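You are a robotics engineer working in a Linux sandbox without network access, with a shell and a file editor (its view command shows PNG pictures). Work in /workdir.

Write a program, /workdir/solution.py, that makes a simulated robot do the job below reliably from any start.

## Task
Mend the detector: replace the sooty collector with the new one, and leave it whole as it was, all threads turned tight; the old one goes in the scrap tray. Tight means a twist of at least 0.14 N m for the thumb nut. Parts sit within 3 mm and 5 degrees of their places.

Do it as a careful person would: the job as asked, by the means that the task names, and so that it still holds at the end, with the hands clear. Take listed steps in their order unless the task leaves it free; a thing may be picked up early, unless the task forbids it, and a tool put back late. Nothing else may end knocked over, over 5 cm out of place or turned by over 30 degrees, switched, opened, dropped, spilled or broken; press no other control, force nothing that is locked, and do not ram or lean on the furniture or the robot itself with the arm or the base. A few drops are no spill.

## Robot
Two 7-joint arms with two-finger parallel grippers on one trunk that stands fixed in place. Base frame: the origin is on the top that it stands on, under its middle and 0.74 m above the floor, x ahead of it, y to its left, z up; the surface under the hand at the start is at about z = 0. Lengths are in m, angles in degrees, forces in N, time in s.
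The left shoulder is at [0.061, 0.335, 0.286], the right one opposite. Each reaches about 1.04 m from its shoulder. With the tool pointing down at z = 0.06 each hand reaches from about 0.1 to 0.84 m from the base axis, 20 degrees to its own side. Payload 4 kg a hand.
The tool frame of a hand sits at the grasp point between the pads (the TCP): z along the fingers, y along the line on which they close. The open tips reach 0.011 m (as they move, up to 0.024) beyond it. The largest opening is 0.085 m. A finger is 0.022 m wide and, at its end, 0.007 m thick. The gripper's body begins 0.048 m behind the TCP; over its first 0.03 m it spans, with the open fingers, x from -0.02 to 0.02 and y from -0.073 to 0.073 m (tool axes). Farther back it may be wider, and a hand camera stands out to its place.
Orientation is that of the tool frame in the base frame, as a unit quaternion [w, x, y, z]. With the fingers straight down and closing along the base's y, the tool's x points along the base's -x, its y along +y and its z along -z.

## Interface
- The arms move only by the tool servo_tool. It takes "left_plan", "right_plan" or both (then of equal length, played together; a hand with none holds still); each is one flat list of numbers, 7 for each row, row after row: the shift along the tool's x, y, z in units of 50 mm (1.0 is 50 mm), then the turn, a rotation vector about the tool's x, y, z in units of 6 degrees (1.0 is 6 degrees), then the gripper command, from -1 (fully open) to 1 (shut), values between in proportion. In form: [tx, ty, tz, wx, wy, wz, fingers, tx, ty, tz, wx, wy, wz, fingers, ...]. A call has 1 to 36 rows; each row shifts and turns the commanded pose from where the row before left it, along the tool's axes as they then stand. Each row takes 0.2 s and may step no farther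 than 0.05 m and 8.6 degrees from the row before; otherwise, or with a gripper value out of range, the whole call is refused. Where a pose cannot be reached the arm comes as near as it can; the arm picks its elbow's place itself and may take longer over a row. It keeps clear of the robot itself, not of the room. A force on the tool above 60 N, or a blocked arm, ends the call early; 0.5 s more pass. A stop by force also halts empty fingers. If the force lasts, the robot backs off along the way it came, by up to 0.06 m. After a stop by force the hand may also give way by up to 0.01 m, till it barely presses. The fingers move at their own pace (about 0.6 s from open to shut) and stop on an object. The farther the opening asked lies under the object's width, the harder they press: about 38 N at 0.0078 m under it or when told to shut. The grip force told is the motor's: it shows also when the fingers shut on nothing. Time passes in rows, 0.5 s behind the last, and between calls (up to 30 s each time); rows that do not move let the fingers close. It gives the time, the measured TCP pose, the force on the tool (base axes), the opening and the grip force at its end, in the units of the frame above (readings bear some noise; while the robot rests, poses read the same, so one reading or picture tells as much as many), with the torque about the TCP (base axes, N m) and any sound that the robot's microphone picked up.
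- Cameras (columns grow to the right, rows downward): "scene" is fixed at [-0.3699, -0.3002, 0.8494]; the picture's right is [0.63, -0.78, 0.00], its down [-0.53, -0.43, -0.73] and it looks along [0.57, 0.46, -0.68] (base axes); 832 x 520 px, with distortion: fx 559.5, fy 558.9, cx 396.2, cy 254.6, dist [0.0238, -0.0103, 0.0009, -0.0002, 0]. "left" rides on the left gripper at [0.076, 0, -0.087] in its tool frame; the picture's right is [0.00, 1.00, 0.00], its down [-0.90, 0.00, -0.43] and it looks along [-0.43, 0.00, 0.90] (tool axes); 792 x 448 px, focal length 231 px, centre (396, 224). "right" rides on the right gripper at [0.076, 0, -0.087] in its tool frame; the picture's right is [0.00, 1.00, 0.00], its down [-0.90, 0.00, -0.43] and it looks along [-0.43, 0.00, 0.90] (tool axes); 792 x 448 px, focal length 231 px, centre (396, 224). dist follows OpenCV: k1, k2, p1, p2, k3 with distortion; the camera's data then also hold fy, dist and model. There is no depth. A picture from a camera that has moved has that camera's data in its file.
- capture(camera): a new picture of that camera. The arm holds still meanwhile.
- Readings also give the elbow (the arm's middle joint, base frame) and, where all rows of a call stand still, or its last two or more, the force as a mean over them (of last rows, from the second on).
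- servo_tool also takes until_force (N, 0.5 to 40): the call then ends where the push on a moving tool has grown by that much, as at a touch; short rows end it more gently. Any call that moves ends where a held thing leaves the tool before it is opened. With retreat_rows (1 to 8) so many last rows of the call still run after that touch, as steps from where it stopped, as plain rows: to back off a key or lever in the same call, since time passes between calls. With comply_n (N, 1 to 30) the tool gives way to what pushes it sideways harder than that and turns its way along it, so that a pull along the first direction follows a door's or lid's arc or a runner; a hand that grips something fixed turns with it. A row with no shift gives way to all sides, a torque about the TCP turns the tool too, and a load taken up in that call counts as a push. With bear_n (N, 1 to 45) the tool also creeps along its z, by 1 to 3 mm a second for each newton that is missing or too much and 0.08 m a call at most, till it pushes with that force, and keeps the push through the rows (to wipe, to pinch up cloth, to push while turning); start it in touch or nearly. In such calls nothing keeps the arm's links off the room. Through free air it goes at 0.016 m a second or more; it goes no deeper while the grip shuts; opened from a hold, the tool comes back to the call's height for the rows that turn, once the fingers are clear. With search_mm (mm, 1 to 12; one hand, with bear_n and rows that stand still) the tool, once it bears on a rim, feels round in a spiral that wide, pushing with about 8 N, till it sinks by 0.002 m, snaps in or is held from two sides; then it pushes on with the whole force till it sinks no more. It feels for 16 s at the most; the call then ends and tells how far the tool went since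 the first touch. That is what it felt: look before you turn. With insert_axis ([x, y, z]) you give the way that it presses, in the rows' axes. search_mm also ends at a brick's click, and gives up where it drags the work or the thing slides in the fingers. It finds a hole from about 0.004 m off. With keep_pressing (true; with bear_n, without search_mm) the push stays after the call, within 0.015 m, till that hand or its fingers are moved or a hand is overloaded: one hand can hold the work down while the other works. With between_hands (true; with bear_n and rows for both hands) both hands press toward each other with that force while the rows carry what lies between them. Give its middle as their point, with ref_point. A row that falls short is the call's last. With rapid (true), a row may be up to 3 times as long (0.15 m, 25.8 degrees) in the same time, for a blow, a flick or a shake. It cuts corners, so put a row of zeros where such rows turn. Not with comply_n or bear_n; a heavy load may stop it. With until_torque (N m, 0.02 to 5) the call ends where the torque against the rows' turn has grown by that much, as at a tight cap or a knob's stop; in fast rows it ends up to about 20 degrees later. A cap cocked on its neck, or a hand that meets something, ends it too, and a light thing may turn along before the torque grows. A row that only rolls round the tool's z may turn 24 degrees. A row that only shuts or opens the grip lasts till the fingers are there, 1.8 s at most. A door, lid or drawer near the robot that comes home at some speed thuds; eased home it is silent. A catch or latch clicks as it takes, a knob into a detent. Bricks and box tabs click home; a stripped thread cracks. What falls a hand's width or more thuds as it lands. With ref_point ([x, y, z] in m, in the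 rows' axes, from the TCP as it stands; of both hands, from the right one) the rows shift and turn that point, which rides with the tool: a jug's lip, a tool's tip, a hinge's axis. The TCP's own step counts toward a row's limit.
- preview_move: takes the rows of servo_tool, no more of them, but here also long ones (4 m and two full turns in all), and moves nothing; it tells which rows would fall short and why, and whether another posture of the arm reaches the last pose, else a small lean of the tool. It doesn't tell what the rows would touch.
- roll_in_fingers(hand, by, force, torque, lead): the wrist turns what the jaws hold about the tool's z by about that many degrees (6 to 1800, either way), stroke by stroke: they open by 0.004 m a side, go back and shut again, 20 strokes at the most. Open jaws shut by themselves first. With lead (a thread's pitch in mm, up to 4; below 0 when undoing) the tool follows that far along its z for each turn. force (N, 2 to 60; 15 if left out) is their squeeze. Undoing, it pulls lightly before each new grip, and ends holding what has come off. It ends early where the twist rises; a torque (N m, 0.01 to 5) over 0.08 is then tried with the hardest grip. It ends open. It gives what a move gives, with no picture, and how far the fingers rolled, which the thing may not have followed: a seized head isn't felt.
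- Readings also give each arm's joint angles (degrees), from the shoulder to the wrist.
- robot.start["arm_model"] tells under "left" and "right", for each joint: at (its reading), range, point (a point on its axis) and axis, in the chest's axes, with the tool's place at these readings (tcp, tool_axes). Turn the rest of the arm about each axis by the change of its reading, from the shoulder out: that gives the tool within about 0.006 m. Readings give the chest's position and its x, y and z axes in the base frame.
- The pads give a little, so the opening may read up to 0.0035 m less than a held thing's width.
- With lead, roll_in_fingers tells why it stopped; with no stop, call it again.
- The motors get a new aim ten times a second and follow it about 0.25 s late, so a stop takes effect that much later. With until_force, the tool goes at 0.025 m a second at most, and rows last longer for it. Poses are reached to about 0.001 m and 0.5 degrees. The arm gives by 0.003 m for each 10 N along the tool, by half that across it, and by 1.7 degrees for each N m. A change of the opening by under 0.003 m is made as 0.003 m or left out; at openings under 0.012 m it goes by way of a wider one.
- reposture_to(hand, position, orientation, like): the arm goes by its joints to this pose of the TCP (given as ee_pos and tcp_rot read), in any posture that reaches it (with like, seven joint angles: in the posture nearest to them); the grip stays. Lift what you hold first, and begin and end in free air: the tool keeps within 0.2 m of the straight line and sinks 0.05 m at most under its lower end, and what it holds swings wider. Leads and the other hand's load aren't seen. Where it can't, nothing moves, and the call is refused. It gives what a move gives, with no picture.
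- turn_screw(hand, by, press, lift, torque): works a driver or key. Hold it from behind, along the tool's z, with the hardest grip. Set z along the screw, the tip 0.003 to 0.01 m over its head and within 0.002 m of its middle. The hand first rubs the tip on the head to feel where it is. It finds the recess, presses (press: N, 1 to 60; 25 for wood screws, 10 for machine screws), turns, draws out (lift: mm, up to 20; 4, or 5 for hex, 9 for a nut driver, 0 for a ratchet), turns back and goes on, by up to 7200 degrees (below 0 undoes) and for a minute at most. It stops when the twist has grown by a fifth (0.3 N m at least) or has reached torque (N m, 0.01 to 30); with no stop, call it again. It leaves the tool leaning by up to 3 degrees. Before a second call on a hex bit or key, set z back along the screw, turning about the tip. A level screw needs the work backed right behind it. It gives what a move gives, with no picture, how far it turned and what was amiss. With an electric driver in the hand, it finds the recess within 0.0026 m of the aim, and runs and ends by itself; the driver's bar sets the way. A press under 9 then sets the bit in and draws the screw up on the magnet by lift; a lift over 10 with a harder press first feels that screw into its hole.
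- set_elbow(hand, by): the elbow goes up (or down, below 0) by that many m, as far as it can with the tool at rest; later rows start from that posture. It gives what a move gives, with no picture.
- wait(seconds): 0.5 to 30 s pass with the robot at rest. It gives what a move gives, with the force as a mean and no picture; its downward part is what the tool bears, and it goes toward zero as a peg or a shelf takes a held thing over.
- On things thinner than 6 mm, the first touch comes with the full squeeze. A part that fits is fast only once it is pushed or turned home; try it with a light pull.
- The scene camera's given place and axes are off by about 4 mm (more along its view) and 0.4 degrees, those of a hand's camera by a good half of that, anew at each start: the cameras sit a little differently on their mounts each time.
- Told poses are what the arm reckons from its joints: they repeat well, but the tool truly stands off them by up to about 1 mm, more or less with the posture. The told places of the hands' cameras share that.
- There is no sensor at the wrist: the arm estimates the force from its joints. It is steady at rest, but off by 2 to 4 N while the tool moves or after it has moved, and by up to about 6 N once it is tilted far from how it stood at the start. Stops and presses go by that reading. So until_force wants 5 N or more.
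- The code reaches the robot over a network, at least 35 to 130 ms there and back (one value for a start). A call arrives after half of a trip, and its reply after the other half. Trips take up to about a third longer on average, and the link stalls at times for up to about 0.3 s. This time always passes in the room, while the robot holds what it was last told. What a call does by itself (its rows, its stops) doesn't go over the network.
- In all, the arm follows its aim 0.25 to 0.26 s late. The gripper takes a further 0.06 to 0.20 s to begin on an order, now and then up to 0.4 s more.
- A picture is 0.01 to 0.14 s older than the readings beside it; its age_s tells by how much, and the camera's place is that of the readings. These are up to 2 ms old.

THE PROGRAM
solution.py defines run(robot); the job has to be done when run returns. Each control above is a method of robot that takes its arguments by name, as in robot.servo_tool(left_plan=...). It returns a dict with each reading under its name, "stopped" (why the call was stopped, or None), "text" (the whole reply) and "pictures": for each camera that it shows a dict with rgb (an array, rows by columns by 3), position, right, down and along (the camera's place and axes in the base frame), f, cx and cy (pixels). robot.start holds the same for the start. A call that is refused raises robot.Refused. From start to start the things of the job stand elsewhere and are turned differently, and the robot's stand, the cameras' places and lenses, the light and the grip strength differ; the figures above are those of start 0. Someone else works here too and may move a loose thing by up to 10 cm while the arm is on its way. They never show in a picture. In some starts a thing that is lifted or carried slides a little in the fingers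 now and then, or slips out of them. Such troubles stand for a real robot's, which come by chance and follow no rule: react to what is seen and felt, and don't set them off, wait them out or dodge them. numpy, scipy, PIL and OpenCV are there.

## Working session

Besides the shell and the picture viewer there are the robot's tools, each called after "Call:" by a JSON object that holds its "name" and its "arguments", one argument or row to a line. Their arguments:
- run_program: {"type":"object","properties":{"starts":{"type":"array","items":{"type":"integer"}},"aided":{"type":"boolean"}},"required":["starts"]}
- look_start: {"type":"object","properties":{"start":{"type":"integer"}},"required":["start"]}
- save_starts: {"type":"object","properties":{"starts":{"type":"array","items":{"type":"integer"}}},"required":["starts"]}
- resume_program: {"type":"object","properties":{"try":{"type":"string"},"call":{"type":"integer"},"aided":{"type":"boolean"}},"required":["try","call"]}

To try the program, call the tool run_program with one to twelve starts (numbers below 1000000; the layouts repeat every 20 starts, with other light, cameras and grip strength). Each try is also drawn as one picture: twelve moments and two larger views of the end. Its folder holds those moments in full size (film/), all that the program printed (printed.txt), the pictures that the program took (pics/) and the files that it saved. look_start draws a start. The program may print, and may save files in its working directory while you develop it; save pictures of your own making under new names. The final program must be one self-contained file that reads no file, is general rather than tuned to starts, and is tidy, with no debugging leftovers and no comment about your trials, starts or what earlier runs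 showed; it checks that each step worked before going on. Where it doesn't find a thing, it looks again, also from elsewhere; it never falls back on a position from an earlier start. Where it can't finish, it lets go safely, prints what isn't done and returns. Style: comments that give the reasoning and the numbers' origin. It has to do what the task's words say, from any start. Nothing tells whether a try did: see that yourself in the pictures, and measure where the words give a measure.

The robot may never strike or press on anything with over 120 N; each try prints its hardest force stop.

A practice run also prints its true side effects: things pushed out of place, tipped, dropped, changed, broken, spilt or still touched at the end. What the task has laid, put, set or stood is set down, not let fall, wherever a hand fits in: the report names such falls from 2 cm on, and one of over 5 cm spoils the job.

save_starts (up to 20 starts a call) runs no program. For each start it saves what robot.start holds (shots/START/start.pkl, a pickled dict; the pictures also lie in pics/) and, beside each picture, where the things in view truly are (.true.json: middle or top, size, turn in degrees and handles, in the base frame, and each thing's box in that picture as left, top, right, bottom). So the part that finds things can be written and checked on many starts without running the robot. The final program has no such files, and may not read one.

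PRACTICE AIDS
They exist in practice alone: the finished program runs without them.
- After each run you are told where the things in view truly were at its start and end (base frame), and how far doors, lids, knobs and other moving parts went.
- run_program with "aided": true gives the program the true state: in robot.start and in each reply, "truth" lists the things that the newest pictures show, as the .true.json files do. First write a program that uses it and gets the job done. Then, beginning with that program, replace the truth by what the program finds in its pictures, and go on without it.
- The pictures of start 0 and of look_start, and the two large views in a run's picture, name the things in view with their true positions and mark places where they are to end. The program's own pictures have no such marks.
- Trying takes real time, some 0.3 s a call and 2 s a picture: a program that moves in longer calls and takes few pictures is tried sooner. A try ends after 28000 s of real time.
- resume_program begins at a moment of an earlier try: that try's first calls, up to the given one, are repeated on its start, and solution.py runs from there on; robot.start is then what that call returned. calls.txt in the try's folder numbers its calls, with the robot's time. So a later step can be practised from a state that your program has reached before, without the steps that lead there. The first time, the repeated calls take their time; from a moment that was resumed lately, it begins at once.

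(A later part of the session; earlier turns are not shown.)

```bash
cd /workdir && cat src/f_job.py
```

```text
# ------------------------------------------------------------------------------------------------
# The job.
# ------------------------------------------------------------------------------------------------

SURVEY = np.array([0.18, 0.0, 0.33, 0.0, 0.0])   # sees the table between the arms, from over the leaflet
HOVER = 0.05             # above a grasp: the tips clear the part, and the camera sees it from near
STROKE = 24.0            # degrees a row, the most for a plain roll
THREAD = 2200.0          # degrees from tight to off: a good six turns
TIGHT = 0.3              # N m; twice the 0.14 asked for, as the wrist's estimate errs by up to 0.15


@dataclass
class Load:
    """A part in the hand."""
    part: Part
    foot: np.ndarray       # the middle of its foot in the hand's frame
    yaw: float             # its yaw less the hand's
    pitch: float           # the hand's pitch at which it stands upright

    def place(self, hand):
        return np.r_[hand.pose[:3] + hand.axes @ self.foot, hand.pose[3] + self.yaw]

    def pose(self, place, yaw):
        """The hand's pose that brings the foot to a place."""
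        pose = np.r_[place[:3], yaw, self.pitch]
        pose[:3] -= orientation(pose) @ self.foot
        return pose

    def points(self):
        kind = self.part.kind
        half = PLATE_SIZE / 2 if kind is PLATE else np.full(2, kind.radius)
        box = box_points((*-half, 0.002), (*half, kind.height))
        return box @ turn("z", self.yaw * (kind is PLATE)).T @ orientation((0, 0, 0, 0, self.pitch)) + self.foot


class Job:
    def __init__(self, robot):
        self.robot = robot
        self.hand = self.bench = self.load = None
        self.done = []

    # -- Getting about -----------------------------------------------------------------------------

    def body(self, opening=None):
        points = hand_points(self.hand.opening if opening is None else opening)
        return np.vstack([points, self.load.points()]) if self.load else points

    def clearance(self, *without):
        return self.bench.clearance((*without, *([self.load.part] if self.load else [])))

    def route(self, goal, clearance, beyond=()):
        """Corners of a way to the goal: up, level (if need be round by the front) and down again,
        no higher than it takes to pass everything by 0.01. None if there is none."""
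        hand, points = self.hand, self.body()
        middle = (hand.pose + goal) / 2
        detours = [[]] + [[np.r_[x, middle[1:]]] for x in (0.2, 0.28) if x > middle[0] + 0.02]
        low = max(hand.pose[2], goal[2])
        asked = 0
        for z in np.arange(low, max(low, SURVEY[2]) + 0.04, 0.02):
            for detour in detours:
                corners = [raised(pose, z) for pose in (hand.pose, *detour, goal)]
                level = [p for a, b in zip(corners, corners[1:]) for p in between(a, b, 0.012, 8.0)]
                # Next to either end the way can't be roomier than that end is.
                ends = min(clearance.of(points, hand.pose), clearance.of(points, goal))
                if all(clearance.of(points, p) >= (0.01 if 1 < i < len(level) - 2 else min(ends, 0.01))
                       for i, p in enumerate(level)):
                    if hand.can_follow([*corners, goal, *beyond]):
                        return [*corners, goal]
                    asked += 1
                    if asked == 4 or (asked == 1 and not hand.can_follow([raised(p, 0.33) for p in corners]
                                                                           + [goal, *beyond])):
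                        return None
        return None

    def approach(self, poses, lift, opening, without=(), what="there"):
        """Go to `lift` above the best of these (cost, pose), and return that pose.

        Roomy poses come first: 0.015 of clearance outweighs any usual cost of theirs.
        """
        hand, points = self.hand, self.body(opening)
        near, way = self.clearance(*without), self.clearance()
        ranked = []
        for cost, pose in sorted(poses, key=lambda entry: entry[0]):
            if len(ranked) < 300 and hand.may_reach(pose):
                margin = min(near.of(points, raised(pose, pose[2] + dz)) for dz in (0.002, lift))
                if margin:
                    strain = max(abs(hand.wrist_turn(pose)) - 110, 0)
                    ranked.append((cost + 0.015 / min(margin, 0.015) + abs(pose[3] - hand.pose[3]) / 400
                                   + strain / 60, pose))
        for _, pose in sorted(ranked, key=lambda entry: entry[0])[:40]:
            corners = self.route(raised(pose, pose[2] + lift), way, [pose])
            if corners:
                hand.move(*[c for c, before in zip(corners, [hand.pose, *corners])
                            if np.abs(c - before).max() > 1e-6] or corners[-1:])
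                return pose
        raise Failure(f"found no clear way to {what}")

    def yaws(self, along=None):
        """The yaws worth trying: all round, or those that put the hand's x along a line."""
        if along is None:
            return self.bench.yaw % 15 + np.arange(-285, 286, 15.0)
        return wrap(along, 180) + np.arange(-360, 361, 180.0)

    def look_from(self, point, z):
        """A picture with the fingers over a point, or as near to that as there is room."""
        poses = [(dz * 20 + abs(pitch) / 20, np.array([*point[:2], z + dz, yaw, pitch]))
                 for dz in (0, 0.05, 0.1) for pitch in (0, -15, 15) for yaw in self.yaws()[::2]]
        self.approach(poses, 0.0, None, what="a place to look from")
        return self.hand.look()

    # -- Finding things ----------------------------------------------------------------------------

    def overview(self, side):
        """Look over the table with one hand; returns the picture and the plate's (point, yaw)."""
        hand = self.hand = Hand(self.robot, side)
        room = Patch((0.15, 0), 0.45, 0.003)
        for shift in ((0, 0), (0.1, 0), (0, 0.1), (0, -0.1)):
            goal = SURVEY + [*shift, 0, 0, 0]
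            corners = [raised(hand.pose, max(hand.pose[2], SURVEY[2])), goal]
            if hand.can_follow(corners):
                hand.move(*corners)
                view = hand.look()
                # A whole plate scores about 0.6, as the nuts and the chimney cover the rest.
                blue = tinted(view, room, PLATE.seat + PLATE.height, "brass", -1)
                score, centre, yaw = find_rectangle(blue, room, PLATE_SIZE)
                if score > 0.45:
                    return view, centre, yaw
        raise Failure("could not find the detector")

    def survey(self):
        """Choose the arm, calibrate its camera on the detector and map the table."""
        start = self.robot.start
        side = min(("left", "right"), key=lambda s: abs(start[s + "_ee_pos"][1]))
        top, centre, yaw = self.overview(side)
        if apart(centre, self.hand.shoulder) < 0.32:
            # An arm can't fold far enough to work next to its own foot.
            self.hand.move(raised(np.r_[start[side + "_ee_pos"], 0, 0], SURVEY[2]) * [1, 0, 1, 1, 1]
                           + [0, 1.4 * self.hand.shoulder[1], 0, 0, 0])
            top, centre, yaw = self.overview("left" if side == "right" else "right")
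        hand, bench = self.hand, Bench(centre, yaw)
        self.bench = bench

        def seated(kind, name, point=centre):
            bench.parts.append(Part(kind, name, np.array([*point, kind.seat, yaw])))
            return bench.parts[-1]

        self.old, self.ring = seated(COLLECTOR, "sooty collector"), seated(RING, "insulator ring")
        self.chimney, self.plate = seated(CHIMNEY, "chimney"), seated(PLATE, "clamp plate")
        self.nuts = [seated(NUT, f"{which} thumb nut", centre + sign * STUD_OFFSET * heading(yaw)[:2])
                     for which, sign in (("first", -1), ("second", 1))]
        self.find_tray(top)
        bench.map_table([top])

        views = []
        for _ in range(2):
            # Four yaws over 225 degrees, about the middle of the wrist's range.
            ahead = np.array([*centre, 0.16, hand.pose[3], 0.0])
            middle = ahead[3] - hand.wrist_turn(ahead)
            for turned in np.sign(ahead[3] - middle) * np.array([140.0, 65.0, -10.0, -85.0]):
                self.approach([(abs(d) / 20 + dz * 50, np.array([*centre, 0.16 + dz, middle + turned + d, 0]))
                               for d in (0, -20, 20, -40, 40) for dz in (0, 0.02, 0.04)], 0.0, None,
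                              what="the detector")
                views.append(hand.look())
            places, agree = calibrate(views, centre, yaw)
            if agree > 0.55:
                break
        else:
            raise Failure("could not make out the nuts and the chimney")
        self.studs = [place[:2] for place in places[:2]]
        bench.centre = np.mean(self.studs, axis=0)
        bench.yaw = float(np.degrees(np.arctan2(*(self.studs[1] - self.studs[0])[::-1])))
        for part, point in zip([*self.nuts, self.chimney, self.plate, self.ring, self.old],
                               [*self.studs, places[2], *[bench.centre] * 3]):
            part.place = np.array([*point[:2], part.kind.seat, bench.yaw])

        self.find_tray(top)
        bench.map_table([top])
        self.new = Part(COLLECTOR, "new collector", np.zeros(4), seated=False)
        self.search(self.new, [top, *views])
        bench.parts.append(self.new)
        bench.map_table([top])

    def find_tray(self, view=None):
        """Look for the red tray, first in the given picture, then from other places."""
        patch = Patch((0.15, 0), 0.45, 0.003)
        for point in (None, (0.2, 0), (0.18, -0.15), (0.18, 0.15)):
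            if point:
                view = self.look_from(point, 0.28)
            # Whole it scores over 0.9, half hidden by the fingers about 0.7.
            score, centre, yaw = find_rectangle(tinted(view, patch, TRAY_RIM, "red", 1), patch, TRAY_SIZE)
            if score > 0.62:
                self.bench.tray = (centre, yaw)
                return
        raise Failure("could not find the scrap tray")

    def candidates(self, part, views):
        """Where on the table these pictures together best show the part: (score, place)."""
        patch = Patch((0.17, 0), 0.42, 0.0015)
        if part.kind is PLATE:
            patch = Patch((0.17, 0), 0.42, 0.003)
            score, point, yaw = find_rectangle(tinted(views[0], patch, PLATE.height, "brass", -1), patch, PLATE_SIZE)
            return [(score, np.array([*point, 0, yaw]))]
        # Squares let one clear sighting count for more than chance matches in several pictures.
        score = sum(np.maximum(rim_score(view, part.kind, 0.0, patch), 0) ** 2 for view in views)
        taken = np.maximum(self.bench.known_heights((part,)), self.bench.unknown - 0.04) > 0.012
        score[self.bench.patch.lookup(taken, patch.xy)] = 0
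        return [(value, np.array([*point, 0, 0])) for value, point in peaks(score, patch, 3)]

    def sight(self, part, view, within):
        """The part's place in a near picture, within that distance of where it was; else None."""
        kind, place = part.kind, part.place
        if kind is PLATE:
            patch = Patch(place, within + 0.09, 0.002)
            blue = tinted(view, patch, place[2] + kind.height, "brass", -1)
            score, point, yaw = find_rectangle(blue, patch, PLATE_SIZE)
            found = [(score + 0.2, (*point, place[2], place[3] + wrap(yaw - place[3], 180)))]
        else:
            patch = Patch(place, within + kind.radius + 0.004, 0.0008)
            score = rim_score(view, kind, place[2], patch)
            score[np.linalg.norm(patch.xy - place[:2], axis=-1) > within] = -1
            found = [(value, (*point, *place[2:])) for value, point in peaks(score, patch, 1)]
        for score, guess in found:
            place, agree = fit([view], kind, guess)
            self.note("sight", part.name, score, agree, place)
            if score > SEEN_SCORE and agree > SEEN_EDGES and apart(place, part.place) < within + 0.002:
                return place
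        return None

    def search(self, part, views=()):
        """Find a part that stands somewhere on the table."""
        for point in (None, (0.2, 0), (0.2, 0.16), (0.2, -0.16), (0.33, -0.16), (0.33, 0.16)):
            if point:
                views = [self.look_from(point, 0.26)]
            for score, place in self.candidates(part, views) if views else ():
                self.note("candidate", part.name, score, place)
                part.place, part.seated = place, False
                if score > 2:       # clear in three pictures or more
                    return
                if score > 0.3:
                    place = self.sight(part, self.look_from(place, 0.13), 0.012)
                    if place is not None:
                        part.place = place
                        return
        raise Failure(f"could not find the {part.name}")

    # -- Taking and setting down -------------------------------------------------------------------

    def gap(self, kind):
        """The opening to come down with: 0.009 a side is ample for a part seen from near."""
        return kind.width + 0.018

    def reach_for(self, part, pitches=(0, -12, 12, -24, 24, -35, 35), yaws=None):
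        """Bring the open fingers down around a part. Returns the pose."""
        hand, kind = self.hand, part.kind
        hand.set_opening(self.gap(kind))
        for _ in range(5):
            along = part.place[3] if kind is PLATE else None
            stack = [p for p in self.bench.parts if p.seated and part.seated]
            poses = [(abs(pitch) / 10, np.array([*part.place[:2], part.place[2] + kind.grip, yaw, pitch]))
                     for pitch in (pitches if kind.height > 0.03 else (0,))
                     for yaw in (self.yaws(along) if yaws is None else yaws)]
            pose = self.approach(poses, HOVER, self.gap(kind), (part, *stack), f"the {part.name}")
            above = hand.look()
            place = self.sight(part, above, 0.02)
            if part.seated:
                place = part.place
            if place is None:
                self.search(part, [above])
                continue
            moved, part.place = apart(place, part.place), place
            if moved > 0.006 or (kind is PLATE and abs(wrap(place[3] - pose[3], 180)) > 6):
                continue
            pose[:2] = place[:2]
            if kind is PLATE:
                pose[3] += wrap(place[3] - pose[3], 180)
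            hand.move(raised(pose, pose[2] + HOVER - 0.012))
            if not hand.feel(pose[2], force=10, step=0.005, over=pose):
                # One more look, as it may have been moved meanwhile; the two give its height too.
                beside = hand.look()
                seen = self.sight(part, beside, 0.003)
                if part.seated:
                    return pose
                if seen is not None:
                    part.place, _ = fit([above, beside], kind, place, foot_doubt=0.002)
< truncated lines 286-292 >
...elf.hand
        hand.set_opening(None)
        if abs(hand.opening - part.kind.width) > 0.0025:
            hand.set_opening(self.gap(part.kind))
            hand.move(raised(hand.pose, hand.pose[2] + HOVER))
            raise Slipped
        foot = hand.axes.T @ (part.place[:3] - hand.pose[:3])
        foot[1] = 0.0       # the jaws centre it
        self.load = Load(part, foot, 90.0 * round((part.place[3] - hand.pose[3]) / 90), hand.pose[4])
        hand.expected_width = part.kind.width

    def check_load(self, view):
        """Measure where the part sits in the fingers now."""
        hand, load = self.hand, self.load
        kind, believed = load.part.kind, load.place(hand)
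        place = self.sight(Part(kind, load.part.name, believed), view, 0.008)
        self.note("in hand", load.part.name, None if place is None else (place - believed) * [1e3, 1e3, 1e3, 1])
        if place is not None:
            load.foot = hand.axes.T @ (place[:3] - hand.pose[:3])
            load.yaw = place[3] - hand.pose[3]
        return place is not None

    def lift_off(self):
        """Draw the part straight up till it is clear of what it stood on."""
        hand, part = self.hand, self.load.part
        beneath = self.bench.known_heights((part,))[self.bench.distance(part.place) < 0.01].max()
        rise = max(beneath, part.place[2]) - part.place[2] + 0.012
        if hand.feel(hand.pose[2] + rise, force=20, step=0.005):
            raise Failure(f"the {part.name} is stuck")
        part.seated = False

    def let_go(self):
        hand, load = self.hand, self.load
        load.part.place = load.place(hand)
        hand.set_opening(self.gap(load.part.kind))
        self.load = None
        hand.move(raised(hand.pose, hand.pose[2] + HOVER), step=0.02)

    def set_down(self, pose):
        """Lower the load from above a pose till it stands, and let go."""
        self.hand.move(raised(pose, pose[2] + 0.012))
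        touched = self.hand.feel(pose[2] - 0.012, step=0.0025, over=pose)
        self.note("set down", self.load.part.name, touched, self.load.place(self.hand))
        self.let_go()

    def park(self):
        """Stand the load on a free piece of table."""
        load, bench = self.load, self.bench
        kind = load.part.kind
        for _ in range(4):
            room, spots, poses = bench.room((load.part,)), bench.patch.xy[::8, ::8].reshape(-1, 2), []
            for yaw in self.yaws()[::2]:
                spine = np.outer((-0.05, 0, 0.05), heading(yaw + load.yaw)[:2]) * (kind is PLATE)
                spare = bench.patch.lookup(room, spots[:, None] + spine).min(axis=1) - kind.radius - 0.005
                # Near the detector, but each mm of room around the part is worth 3 mm of way.
                costs = np.linalg.norm(spots - bench.centre, axis=1) - 3 * np.minimum(spare, 0.025)
                poses += [(10 * cost, load.pose((*spot, 0.0), yaw))
                          for cost, spot in zip(costs[spare > 0], spots[spare > 0]) if cost < 0.45]
            pose = self.approach(poses, 0.04, self.gap(kind), what="a free place on the table")
            view = self.hand.look()
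            self.check_load(view)
            self.set_down(load.pose(at_height(load.place(self.hand), 0.0), pose[3]))
            return

    def scrap(self):
        """Stand the load in the tray."""
        load, bench = self.load, self.bench
        for _ in range(4):
            before = bench.tray[0]
            pose = self.approach(self.tray_poses(load), 0.07, self.gap(load.part.kind), what="the scrap tray")
            self.find_tray(self.hand.look())
            if apart(bench.tray[0], before) < 0.01:
                self.set_down(pose)
                return
        raise Failure("the scrap tray keeps moving")

    def tray_poses(self, load):
        centre, yaw = self.bench.tray
        spots = [(x, y) for x in (-0.025, 0, 0.025) for y in (-0.012, 0, 0.012)]
        return [(20 * np.hypot(*spot), load.pose((*(centre + turn("z", yaw)[:2, :2] @ spot), TRAY_FLOOR), turned))
                for spot in spots for turned in self.yaws()[::2]]

    def pitch_for_tray(self):
        """The least lean of the fingers on the old collector at which the arm can reach the tray."""
        clearance, points = self.clearance(), hand_points(self.gap(COLLECTOR))
        for pitch in (0, -12, 12, -24, 24, -35, 35):
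            load = Load(self.old, orientation((0, 0, 0, 0, pitch)).T @ (-COLLECTOR.grip * UP), 0.0, pitch)
            good = [pose for _, pose in self.tray_poses(load)
                    if self.hand.may_reach(pose) and clearance.of(points, raised(pose, pose[2] + 0.01)) >= 0.007]
            if len(good) >= 6:
                return pitch
        raise Failure("the scrap tray is out of reach")

    def carry(self, part, deliver, **grasp):
        """Take a part and hand it to `deliver`; if it slips away, find it and start again."""
        for _ in range(5):
            try:
                if not self.load:
                    self.reach_for(part, **grasp)
                    self.grip(part)
                self.lift_off()
                deliver()
                return
            except Slipped:
                print(f"The {part.name} slipped; looking for it.")
                self.load = None
        raise Failure(f"the {part.name} keeps slipping")

    # -- Fitting -----------------------------------------------------------------------------------

    def fit_on(self, point, entry, yaws=None):
        """Lower the load onto its seat over a point; `entry` is the height where it first engages."""
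        hand, load, bench = self.hand, self.load, self.bench
        part, kind = load.part, load.part.kind
        seat = np.array([*point[:2], kind.seat])
        if yaws is None:
            yaws = self.yaws(bench.yaw - load.yaw if kind is PLATE else None)
        stack = [p for p in bench.parts if p.seated]
        lift = entry - kind.seat + 0.012
        yaw = self.approach([(0, load.pose(at_height(seat, entry + 0.004), yaw)) for yaw in yaws], 0.012,
                            self.gap(kind), stack, "the detector")[3]
        for attempt in range(4):
            self.check_load(hand.look())
            if kind is PLATE:
                yaw += wrap(bench.yaw - load.yaw - yaw, 180)
            pose = load.pose(seat, yaw)
            # The joints stick by up to 1 mm, so the aim is corrected twice on the way down.
            for height in (0.007, 0.003):
                hand.move(raised(pose, pose[2] + entry - kind.seat + height))
                self.note("aim", (hand.pose - pose) * [1e3, 1e3, 1e3, 1, 1])
            hand.feel(pose[2] - 0.005, step=0.0025, over=pose)
            self.note("down", part.name, (hand.pose - pose) * [1e3, 1e3, 1e3, 1, 1])
            for _ in range(2):
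                if hand.pose[2] - pose[2] > 0.002:
                    hand.play([hand.row()] * 2, bear_n=8, search_mm=4, insert_axis=list(hand.axes.T @ -UP))
                    self.note("spiral", (hand.pose - pose) * [1e3, 1e3, 1e3, 1, 1])
            if hand.pose[2] - pose[2] <= 0.002:
                return
            hand.move(raised(pose, pose[2] + lift), step=0.01)
        raise Failure(f"the {part.name} does not go onto its seat")

    def stack(self, part, point, entry):
        """Put a part from the table onto the detector and see that it sits there."""

        def deliver():
            self.fit_on(point, entry)
            self.let_go()

        self.carry(part, deliver)
        released = part.place.copy()
        part.place, part.seated = np.array([*point[:2], part.kind.seat, self.bench.yaw]), True
        # The camera looks in at a slant, so a part that rides high shows as shifted by half as much.
        place = self.sight(part, self.hand.look(), 0.003)
        self.note("stacked", part.name, place, released)
        part.place = at_height(released, part.kind.seat).tolist() + [self.bench.yaw]
        part.place = np.array(part.place)

    # -- The thumb nuts ----------------------------------------------------------------------------

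    def sweep(self, point):
        """The widest range of yaws (low, high), up to 192 degrees, through which the hand can turn a nut."""
        hand, points = self.hand, hand_points(self.gap(NUT))
        clearance = self.clearance(*[p for p in self.bench.parts if p.seated])
        pose = np.array([*point[:2], NUT.seat + NUT.grip, hand.pose[3], 0.0])
        middle = pose[3] - hand.wrist_turn(pose)
        for span in (192.0, 144.0, 96.0, 48.0):
            for shift in (0, -24, 24, -48, 48, -72, 72, -96, 96):
                poses = [np.r_[pose[:3], middle + shift + d, 0] for d in np.arange(-span / 2, span / 2 + 1, STROKE)]
                if all(hand.may_reach(p) and clearance.of(points, p) >= 0.004 for p in poses):
                    way = [raised(hand.pose, 0.25), raised(poses[0], 0.25), poses[0], poses[-1]]
                    if hand.can_follow(way):
                        return poses[0][3], poses[-1][3]
        raise Failure("there is no room to turn a thumb nut")

    def stroke(self, degrees, rate=STROKE, back=True, **options):
        """Grip, roll the wrist (above 0 tightens), and with `back` open and roll back again.
        Returns how far the shut fingers turned. The pads are long enough for the nut's whole travel,
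        and the arm gives by the half millimetre of one stroke, so the height stays."""
        hand, count = self.hand, int(np.ceil(abs(degrees) / rate))
        start = hand.pose[3]
        hand.expected_width, hand.fingers = None, SHUT
        rows = [hand.row()] + [hand.row(degrees=(0, 0, degrees / count))] * count
        if back:
            count = int(np.ceil(abs(degrees) / STROKE))
            hand.fingers = 1 - 2 * (NUT.width + 0.009) / 0.085
            rows += [hand.row()] + [hand.row(degrees=(0, 0, -degrees / count))] * count
        if hand.play(rows, **options) and hand.opening < NUT.width + 0.003:
            hand.fingers = SHUT
            return start - hand.pose[3]
        return degrees

    def unscrew(self, nut):
        """Turn a nut off its stud; ends holding it."""
        hand = self.hand
        low, high = self.sweep(nut.place)
        pose = self.reach_for(nut, yaws=[low])
        hand.move(pose)
        turned = 0.0
        while turned < 2 * THREAD:
            turned -= self.stroke(low - high)
            if hand.stopped:
                raise Failure(f"the {nut.name} would not turn: {hand.stopped}")
            if turned >= THREAD:
                # Off its thread it rests on the stud's plain tip, 0.006 above its seat.
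                nut.place[2] = NUT.seat + 0.006
                pose[2] = nut.place[2] + NUT.grip
                hand.move(pose)
                self.grip(nut)
                if not hand.feel(pose[2] + 0.008, force=8, step=0.002):
                    self.note("off", turned)
                    return
                self.load = None
                hand.set_opening(self.gap(NUT))
                hand.move(pose)
        raise Failure(f"the {nut.name} does not come off")

    def tighten(self, nut, pose, span):
        """With the fingers around a nut at `pose`, turn it till the twist twice rises to TIGHT."""
        hand, turned = self.hand, 0.0
        while turned < 1.6 * THREAD:
            turned += self.stroke(span, until_torque=TIGHT)
            if hand.stopped:
                self.note("torque", turned, hand.pose, hand.opening)
                hand.set_opening(self.gap(NUT))
                hand.move(pose)
                turned += self.stroke(min(span, 90), rate=5, back=False, until_torque=TIGHT)
                self.note("slow", turned, hand.stopped, hand.pose, hand.opening)
                tight = hand.stopped
                hand.set_opening(self.gap(NUT))
                if tight:
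                    hand.move(raised(hand.pose, pose[2] + HOVER))
                    return turned
                hand.move(pose)
        raise Failure(f"the {nut.name} does not come tight")

    def screw_on(self, nut, stud):
        hand = self.hand
        low, high = self.sweep(stud)

        def deliver():
            self.load.part.kind = STARTED_NUT
            self.fit_on(stud, 0.099, [high])
            self.load.part.kind = NUT

        self.carry(nut, deliver)
        self.load = None
        nut.place, nut.seated = np.array([*stud, NUT.seat, 0.0]), True
        self.stroke(high - low)
        pose = np.array([*stud, NUT.seat + NUT.grip, high, 0.0])
        hand.move(pose)
        self.tighten(nut, pose, high - low)

    def retighten(self, nut):
        low, high = self.sweep(nut.place)
        self.tighten(nut, self.reach_for(nut, yaws=[high]), high - low)

    # -- From start to end -------------------------------------------------------------------------

    def note(self, *what):
        pass

    def steps(self):
        def off(nut):
            self.unscrew(nut)
            self.carry(nut, self.park)

        return [
            ("finding the parts", self.survey),
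            ("taking off the first nut", lambda: off(self.nuts[0])),
            ("taking off the second nut", lambda: off(self.nuts[1])),
            ("taking off the clamp plate", lambda: self.carry(self.plate, self.park)),
            ("taking off the chimney", lambda: self.carry(self.chimney, self.park)),
            ("taking off the insulator ring", lambda: self.carry(self.ring, self.park)),
            ("scrapping the sooty collector",
             lambda: self.carry(self.old, self.scrap, pitches=[self.pitch_for_tray()])),
            ("fitting the new collector", lambda: self.stack(self.new, self.bench.centre, 0.056)),
            ("fitting the insulator ring", lambda: self.stack(self.ring, self.new.place, 0.092)),
            ("fitting the chimney", lambda: self.stack(self.chimney, self.ring.place, 0.092)),
            ("fitting the clamp plate", lambda: self.stack(self.plate, self.bench.centre, 0.116)),
            ("screwing on the first nut", lambda: self.screw_on(self.nuts[0], self.studs[0])),
            ("screwing on the second nut", lambda: self.screw_on(self.nuts[1], self.studs[1])),
            ("tightening the first nut again", lambda: self.retighten(self.nuts[0])),
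        ]

    def withdraw(self):
        self.hand.move(raised(self.hand.pose, 0.3))


SEEN_SCORE, SEEN_EDGES = 0.5, 0.35
STARTED_NUT = Kind("thumb nut", 0.014, 0.011, 0.0216, 0.0265, 0.096, "warm", NUT.rims)


def run(robot):
    job = Job(robot)
    steps = job.steps()
    for number, (name, step) in enumerate(steps):
        try:
            job.note("STEP", name)
            step()
        except (Failure, robot.Refused) as reason:
            print(f"Stopped while {name}: {reason}.")
            print("Not done:", "; ".join(later for later, _ in steps[number:]) + ".")
            break
    else:
        print("The collector is replaced and both nuts are tight.")
    job.withdraw()
```

```bash
cd /workdir && sed -n 275,300p src/f_job.py && cat dev/shim.py dev/e15.py dev/mock.py dev/data.py dev/util.py dev/mont.py
```

```text
            if kind is PLATE:
                pose[3] += wrap(place[3] - pose[3], 180)
            hand.move(raised(pose, pose[2] + HOVER - 0.012))
            if not hand.feel(pose[2], force=10, step=0.005, over=pose):
                # One more look, as it may have been moved meanwhile; the two give its height too.
                beside = hand.look()
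                seen = self.sight(part, beside, 0.003)
                if part.seated:
                    return pose
                if seen is not None:
                    part.place, _ = fit([above, beside], kind, place, foot_doubt=0.002)
                    self.note("two views", part.name, part.place, hand.pose)
                    return pose
            hand.move(raised(pose, pose[2] + HOVER))
        raise Failure(f"could not get the fingers around the {part.name}")

    def grip(self, part):
        hand = self.hand
        hand.set_opening(None)
        if abs(hand.opening - part.kind.width) > 0.0025:
            hand.set_opening(self.gap(part.kind))
            hand.move(raised(hand.pose, hand.pose[2] + HOVER))
            raise Slipped
        foot = hand.axes.T @ (part.place[:3] - hand.pose[:3])
        foot[1] = 0.0       # the jaws centre it
        self.load = Load(part, foot, 90.0 * round((part.place[3] - hand.pose[3]) / 90), hand.pose[4])


# ---- development shim ----
import time as _time, traceback as _tb
_LOG=open('log.txt','w'); _STATE={}
def _fmt(x):
    if isinstance(x,np.ndarray): return '['+' '.join(f'{v:.4f}' if abs(v)<1 and abs(x).max()<400 and len(x)<6 and abs(x[:2]).max()<0.6 else f'{v:.1f}' for v in x.ravel())+']'
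    if isinstance(x,float): return f'{x:.2f}'
    return str(x)[:90]
def _log(*a): _LOG.write(f"{_STATE.get('n',0)} t={_STATE.get('t',0):.0f} "+' '.join(_fmt(x) for x in a)+'\n'); _LOG.flush()
def _truth(name=None):
    out=[]
    for t in _STATE.get('truth',[]):
        if t['name'] in('leaflet','scrap tray'): continue
        if name is None or t['name'].split()[-1] in name: out.append(f"{t['name'][:5]}{t['centre']}y{t.get('yaw')}t{t.get('tilt')}")
    return ' '.join(out)
def _note(self,*a):
    _log(*a)
    if a[0]=='STEP': _LOG.write('      T '+_truth()+'\n')
    elif a[0] in('in hand','two views','set down','down','stacked'): _LOG.write('      T '+_truth(a[1])+'\n')
    elif a[0] in('torque','slow','off'): _LOG.write('      T '+_truth('nut')+'\n')
Job.note=_note
import pickle as _pk
_SIGHTS=[]
_sight=Job.sight
def _sight2(self,part,view,within,*a,**k):
    before=part.place.copy(); o=_sight(self,part,view,within,*a,**k)
    _SIGHTS.append(dict(name=part.name,place=before,within=within,told=view.told,mount=view.mount.copy(),colour=view.table_colour,out=o,truth=_STATE.get('truth'),held=bool(self.load),seated=part.seated,pose=self.hand.pose.copy(),opening=self.hand.opening))
    return o
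Job.sight=_sight2
_LOOKS=[]
_look=Hand.look
def _look2(self,*a,**k):
    v=_look(self,*a,**k); _LOOKS.append(dict(told=v.told,mount=v.mount,colour=v.table_colour,truth=_STATE.get('truth'),pose=self.pose.copy(),opening=self.opening,n=_STATE['n'])); return v
Hand.look=_look2
class _Robot:
    def __init__(s,r): s._r=r; s.start=r.start; s.Refused=r.Refused
    def __getattr__(s,k):
        f=getattr(s._r,k)
        def g(**kw):
            _STATE['n']=_STATE.get('n',0)+1
            o=f(**kw)
            if 'time_s' in o: _STATE['t']=o['time_s']
            if o.get('truth'): _STATE['truth']=o['truth']
            extra=[l[:200] for l in o['text'].split('\n') if l and not l.startswith(('left_','right_','chest','time')) and 'joints allow' not in l]
            if k=='preview_move':
                if 'fall short' in o['text']: _log('   preview',o['text'][:90].replace('\n',' '),o['text'][90:180].replace('\n',' '))
            elif k!='capture' and extra and not (len(extra)==1 and 'the force on the tool changed' in extra[0]): _LOG.write(f"{_STATE['n']}    reply {extra}\n")
            return o
        return g
_run=run
def run(robot):
    try: _run(_Robot(robot))
    except Exception: _LOG.write(_tb.format_exc()); print(_tb.format_exc()[-700:])
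    _LOG.write('END T '+_truth()+'\n'); _LOG.close(); _pk.dump(_SIGHTS,open('sights.pkl','wb')); _pk.dump(_LOOKS,open('looks.pkl','wb'))

def run(robot):
    rng=np.random.default_rng(int(abs(robot.start['left_ee_pos'][0])*1e4))
    idle=max(("left","right"),key=lambda s:abs(robot.start[s+"_ee_pos"][1])); sg=1 if idle=='left' else -1
    r=robot.start
    if abs(r[idle+'_elbow'][1])<0.27:
        r=robot.set_elbow(hand=idle,by=0.15); print(r[idle+'_elbow'],r[idle+'_joint angles'],r[idle+'_ee_pos'])
    h=Hand(robot,idle); h.read(r); goal=np.array([0.33,sg*0.62,max(h.pose[2],0.36),0,0]); way=[raised(h.pose,goal[2]),goal]
    print(h.can_follow(way)); h.move(*way); r=robot.wait(seconds=0.5); print(r[idle+'_elbow'],r[idle+'_joint angles'])
    job=Job(robot); job.survey(); hand=job.hand; bench=job.bench
    def drop():
        load=job.load; kind=load.part.kind
        room=bench.room((load.part,)); cells=bench.patch.xy[room>0.035]; cells=cells[(np.linalg.norm(cells-bench.centre,axis=1)<0.26)&(cells[:,0]>0.08)]
        poses=[(rng.random()*3,load.pose((*c,rng.uniform(0.03,0.11)),y)) for c in cells[rng.integers(len(cells),size=20)] for y in job.yaws()[::3]]
        pose=job.approach(poses,0.0,job.gap(kind))
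        job.note('drop',load.part.name,load.place(hand))
        hand.expected_width=None; d=hand.axes.T@heading(rng.uniform(0,360))*0.006
        rows=[hand.row(d)]; hand.fingers=1-2*job.gap(kind)/0.085; rows+=[hand.row(d)]*3
        load.part.place=at_height(load.place(hand),0).tolist()+[0]; load.part.place=np.array(load.part.place); job.load=None
        hand.play(rows); robot.wait(seconds=1.5); hand.move(raised(hand.pose,hand.pose[2]+0.04))
    try:
        for nut in job.nuts: job.unscrew(nut); job.carry(nut,drop)
        for p in (job.plate,job.chimney,job.ring,job.old,job.new): job.carry(p,drop)
    except Failure as e: print(e)
    hand.set_opening(0.085); seen={}
    for pt in ((0.2,0),(0.2,0.16),(0.2,-0.12),(0.12,0.1)):
        try: job.look_from(pt,0.24)
        except Failure: continue
        for t in _STATE['truth']:
            if t['name'] not in('leaflet','scrap tray'): seen[(t['name'],tuple(np.round(t['centre'][:2],2)))]=t
    bench.parts=[]
    for t in seen.values():
        print(t['name'],t['centre'],t['tilt'])
        if t['name']=='insulator ring' and abs(t['centre'][2]-0.049)<0.002: continue
        for z in (0.15,0.11):
            try:
                job.approach([(rng.random()*2+abs(p)/10,np.array([*(np.array(t['centre'][:2])+rng.normal(0,0.006,2)),z+dz,y,p])) for y in job.yaws()[::2] for p in (0,15,-15) for dz in (0,0.04)],0.0,None); hand.look()
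            except Failure: pass
    job.withdraw()
# planning-only mock: real survey pictures, ideal sensing afterwards
import sys,pickle,glob,time,traceback; sys.path.insert(0,'/workdir/dev')
from util import *
import importlib.util
src=''.join(open(f).read() for f in sorted(glob.glob('/workdir/src/[a-f]_*.py')))
open('/tmp/sol_mock.py','w').write(src)
spec=importlib.util.spec_from_file_location('sol_mock','/tmp/sol_mock.py'); S=importlib.util.module_from_spec(spec); sys.modules['sol_mock']=S; spec.loader.exec_module(S)
from scipy.spatial.transform import Rotation as Rot
class Arm:
    def __init__(s,m,chest):
        s.at=np.radians(m['at']); s.P=np.array(m['point'])+chest; s.A=np.array(m['axis']); s.A/=np.linalg.norm(s.A,axis=1)[:,None]
        s.t=np.array(m['tcp'])+chest; s.R=Rot.from_matrix(np.array(m['tool_axes']).T).as_matrix(); s.lim=np.radians(m['range']); s.q=s.at.copy()
    def fk(s,q):
        R=np.eye(3); t=np.zeros(3); P=[];A=[]
        for i in range(7):
            P.append(R@s.P[i]+t); A.append(R@s.A[i])
            r=Rot.from_rotvec(s.A[i]*(q[i]-s.at[i])).as_matrix(); t=R@(s.P[i]-r@s.P[i])+t; R=R@r
        return R@s.t+t,R@s.R,np.array(P),np.array(A)
    def ik(s,q,p,R):
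        q=q.copy(); q[2]*=0.7; free=[0,1,3,4,5,6]
        for it in range(25):
            t,r,P,A=s.fk(q); e=np.r_[p-t,0.3*Rot.from_matrix(R@r.T).as_rotvec()]
            if np.linalg.norm(e)<3e-4: break
            J=np.vstack([np.cross(A,t-P).T,0.3*A.T])[:,free]
            dq=J.T@np.linalg.solve(J@J.T+1e-5*np.eye(6),e); dq*=min(1,0.3/max(abs(dq).max(),1e-9))
            q[free]+=dq; q=np.clip(q,s.lim[:,0],s.lim[:,1])
        return q,np.linalg.norm(e)<2e-3
class Robot:
    class Refused(Exception): pass
    def __init__(s,n,P):
        s.start=pickle.load(open(f'/workdir/shots/{n}/start.pkl','rb')); s.P=P; s.k=0; s.st={k:v for k,v in s.start.items()}
        s.arm={d:Arm(s.start['arm_model'][d],np.array(s.start['chest position'])) for d in('left','right')}
        s.pose={d:(np.array(s.start[d+'_ee_pos']),Rot.from_quat(np.roll(s.start[d+'_tcp_rot'],-1)).as_matrix()) for d in('left','right')}
        s.width=0.02; s.previews=0; s.bad=0; s.rows=0
    def _run(s,kw,commit):
        d='left' if 'left_plan' in kw else 'right'; rows=np.array(kw[d+'_plan']).reshape(-1,7); p,R=s.pose[d]; q=s.arm[d].q; ok=True
        if len(rows)>36: raise s.Refused('rows')
        for r in rows:
            if commit:
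                assert np.linalg.norm(r[:3])<=1.0001,r
                assert np.linalg.norm(r[3:6])<=8.6/6 or (np.abs(r[[0,1,2,3,4]]).max()<1e-9 and abs(r[5])<=4.0001),r
            p=p+R@r[:3]*0.05; R=R@Rot.from_rotvec(r[3:6]*6,degrees=True).as_matrix()
            if np.abs(r[:6]).max()>0: q,good=s.arm[d].ik(q,p,R); ok&=good
            if not ok and not commit: s.why=(p.round(3).tolist(),np.degrees(q).round().tolist()); break
        if commit:
            s.rows+=len(rows)+2.5
            if not ok: print('   !! fell short',p.round(3),np.degrees(q).round())
            s.pose[d]=(p,R); s.arm[d].q=q
            s.st.update({d+'_ee_pos':list(p),d+'_tcp_rot':list(np.roll(Rot.from_matrix(R).as_quat(),1)),d+'_joint angles':list(np.degrees(q)),d+'_opening':s.width if rows[-1,6]==1 else (1-rows[-1,6])*0.0425})
        return ok
    def servo_tool(s,**kw): s._run(kw,True); return dict(s.st,stopped=None,text='')
    def wait(s,seconds): return dict(s.st,stopped=None,text='')
    def preview_move(s,**kw):
        ok=s._run(kw,False); s.previews+=1; s.bad+=not ok; (print('      pv',s.why) if V and not ok else None); return {'text':'ok' if ok else 'would fall short'}
    def capture(s,camera):
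        p=s.P[s.k] if s.k<len(s.P) else s.P[0]; s.k+=1; return {'pictures':{camera:p}}
def survey_pics(n):
    for run in sorted(glob.glob(f'/workdir/runs/*_start{n}'),reverse=True):
        k=int(os.path.basename(run)[:3])
        if k>=18:
            P=pics(os.path.basename(run))
            if len(P)>=5: return P[:5]
        if k==16: P=pics(os.path.basename(run)); return [P[0]]+P[-4:]
def make(n,verbose=True):
    P=survey_pics(n)
    if P is None: return None,None
    r=Robot(n,P); job=S.Job(r); J=S.Job
    job.note=lambda *a:None
    def sight(part,view,within,*a,**k):
        if part.name=='new collector' and not part.seated and not job.load: return np.array([*NEW[n],0,0])
        return part.place.copy()
    job.sight=sight
    return r,job
def play(n,verbose=True):
    r,job=make(n)
    if job is None: return
    fit0=S.fit; t0=time.time()
    ap=job.approach
    def approach(poses,*a,**k):
        p=ap(poses,*a,**k)
        if verbose: print('     ->',k.get('what',a[-1] if a and isinstance(a[-1],str) else ''),p.round(3).tolist())
        return p
    job.approach=approach
    try:
        for i,(name,step) in enumerate(job.steps()):
            if verbose: print('  ',name)
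            step()
            if i==0:
                S.fit=lambda views,kind,place,**k:(np.array(place),1.0)
                job.find_tray=lambda view=None:None
                patch_after_survey(r,job)
        print(n,'OK',f'sim {r.rows*0.2:.0f}s previews {r.previews} bad {r.bad} cpu {time.time()-t0:.0f}',[ (p.name[:8],p.place[:2].round(2).tolist()) for p in job.bench.parts if not p.seated])
    except S.Failure as e: print(n,'FAIL',name,e)
    finally: S.fit=fit0
    return job
def patch_after_survey(r,job):
    g=job.grip
    def grip(part): r.width=part.kind.width; return g(part)
    job.grip=grip
    sw=job.sweep
    def sweep(p):
        o=sw(p); print('     sweep',np.round(o)) if V else None; return o
    job.sweep=sweep
    feel=job.hand.feel
    def f(z,force=6,step=0.003,over=None):
        if job.load and z<job.hand.pose[2] and over is not None: feel(over[2],force,step,over); return True
        return feel(z,force,step,over)
    job.hand.feel=f
    def tighten(nut,pose,span): job.hand.set_opening(job.gap(S.NUT)); job.hand.move(S.raised(pose,pose[2]+S.HOVER))
    job.tighten=tighten
    job.stroke=lambda d,**k:d*20
V=False
def picture(job,out):
    b=job.bench; h=np.maximum(b.known_heights(),b.unknown)
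    im=np.dstack([np.clip(h*2000,0,255),b.bare*120,np.clip(b.unknown*900,0,255)]).astype(np.uint8)
    return cv2.flip(cv2.transpose(im),-1)[60:420]
if __name__=='__main__':
    V='-v' in sys.argv; ims=[]
    for n in [int(a) for a in sys.argv[1:] if a!='-v'] or range(20):
        job=play(n,V)
        if job: im=picture(job,None).copy(); cv2.putText(im,str(n),(5,20),0,0.7,(255,255,255),2); ims.append(im)
    grid(ims,min(4,len(ims)))
import sys,pickle; sys.path.insert(0,'/workdir/dev')
from util import *
def sights(pattern='02*'):
    out=[]
    for f in sorted(glob.glob(f'/workdir/runs/{pattern}/sights.pkl')):
        run=os.path.basename(os.path.dirname(f)); js={}
        for j in glob.glob(os.path.dirname(f)+'/pics/*.json'):
            if 'scene' in j or 'true' in j: continue
            js.setdefault(tuple(json.load(open(j))['position']),[]).append(j[:-5]+'.png')
        for s in pickle.load(open(f,'rb')):
            c=js.get(tuple(s['told']))
            if not c: continue
            s['file']=sorted(c)[0]; s['run']=run
            key={'sooty collector':'sooty collector','new collector':'new collector','chimney':'detector chimney','clamp plate':'clamp plate','insulator ring':'insulator ring'}.get(s['name'],'thumb nut')
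            T=[t for t in (s['truth'] or []) if t['name']==key]
            h={'thumb nut':.014,'insulator ring':.014,'clamp plate':.01,'detector chimney':.066}.get(key,.044)
            T.sort(key=lambda t:np.linalg.norm(np.array(t['centre'])-(s['place'][:3]+[0,0,h/2])))
            s['T']=T[0] if T else None; s['key']=key; s['h']=h
            out.append(s)
    return out
import glob,json,os,re,cv2,numpy as np
def load(f):
    d=json.load(open(f[:-4]+'.json')); d['rgb']=cv2.imread(f)[:,:,::-1].copy(); d['file']=f; return d
def pics(run,hand=True):
    fs=sorted(glob.glob(f'/workdir/runs/{run}/pics/*.png'),key=lambda f:int(os.path.basename(f).split('_')[0]))
    return [load(f) for f in fs if 'scene' not in f and not os.path.basename(f).startswith('000')]
DET={s:(0.138,0.135) for s in range(20)}
DET.update({1:(0.038,0.135),15:(0.038,0.135),5:(0.138,0.085),13:(0.138,0.085),10:(0.138,0.185),16:(0.138,0.185),19:(0.062,-0.135)})
NEW=dict(enumerate([(.115,.047),(.115,.117),(.182,-.018),(.258,-.018),(.281,.146),(.056,-.145),(.091,-.031),(.017,.235),(.231,.239),(.145,.011),(.045,-.105),(.271,.095),(.066,.241),(.084,.199),(.174,.26),(.162,.089),(.158,-.009),(.261,.187),(.087,.068),(.148,.03)]))
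LEAF={0:(0.392,0.1,-102),1:(0.309,0.256,-93),2:(0.337,0.163,-86),3:(0.377,0.252,-93),4:(0.441,0.111,-96),5:(0.456,0.03,-100),6:(0.304,0.086,-86),7:(0.372,0.019,-84),8:(0.442,0.056,-105),9:(0.45,0.164,-81),10:(0.42,0.073,-87),11:(0.455,0.137,-94),12:(0.464,0.118,-101),13:(0.446,0.186,-84),14:(0.343,0.192,-91),15:(0.346,0.171,-107),16:(0.359,0.214,-101),17:(0.456,0.194,-104),18:(0.426,0.1,-84),19:(-0.239,-0.089,93)}
def grid(ims,cols,out='/tmp/a.png'):
    ims=list(ims)
    while len(ims)%cols: ims.append(ims[0]*0)
    cv2.imwrite(out,np.vstack([np.hstack(ims[i:i+cols]) for i in range(0,len(ims),cols)]))
import sys,glob,cv2,numpy as np,os
# usage: mont.py run [cols] [first] [last] [crop x0,y0,x1,y1] [scale]
run=sys.argv[1]; cols=int(sys.argv[2]) if len(sys.argv)>2 else 2
fs=sorted(f for f in glob.glob(f'/workdir/runs/{run}*/pics/*.png') if 'scene' not in f and not os.path.basename(f).startswith('000'))
if len(sys.argv)>4: fs=[f for f in fs if int(sys.argv[3])<=int(os.path.basename(f).split('_')[0])<=int(sys.argv[4])]
ims=[]
for f in fs:
    im=cv2.imread(f)
    if len(sys.argv)>5 and sys.argv[5]!='-':
        b=list(map(int,sys.argv[5].split(','))); im=im[b[1]:b[3],b[0]:b[2]]
    if len(sys.argv)>6: s=float(sys.argv[6]); im=cv2.resize(im,None,fx=s,fy=s,interpolation=cv2.INTER_CUBIC if s>1 else cv2.INTER_AREA)
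    im=im.copy(); cv2.putText(im,os.path.basename(f)[:-4],(3,14),0,0.5,(0,255,255),1); ims.append(im)
while len(ims)%cols: ims.append(ims[0]*0)
cv2.imwrite('/tmp/a.png',np.vstack([np.hstack(ims[i:i+cols]) for i in range(0,len(ims),cols)]))
print(len(fs))
```

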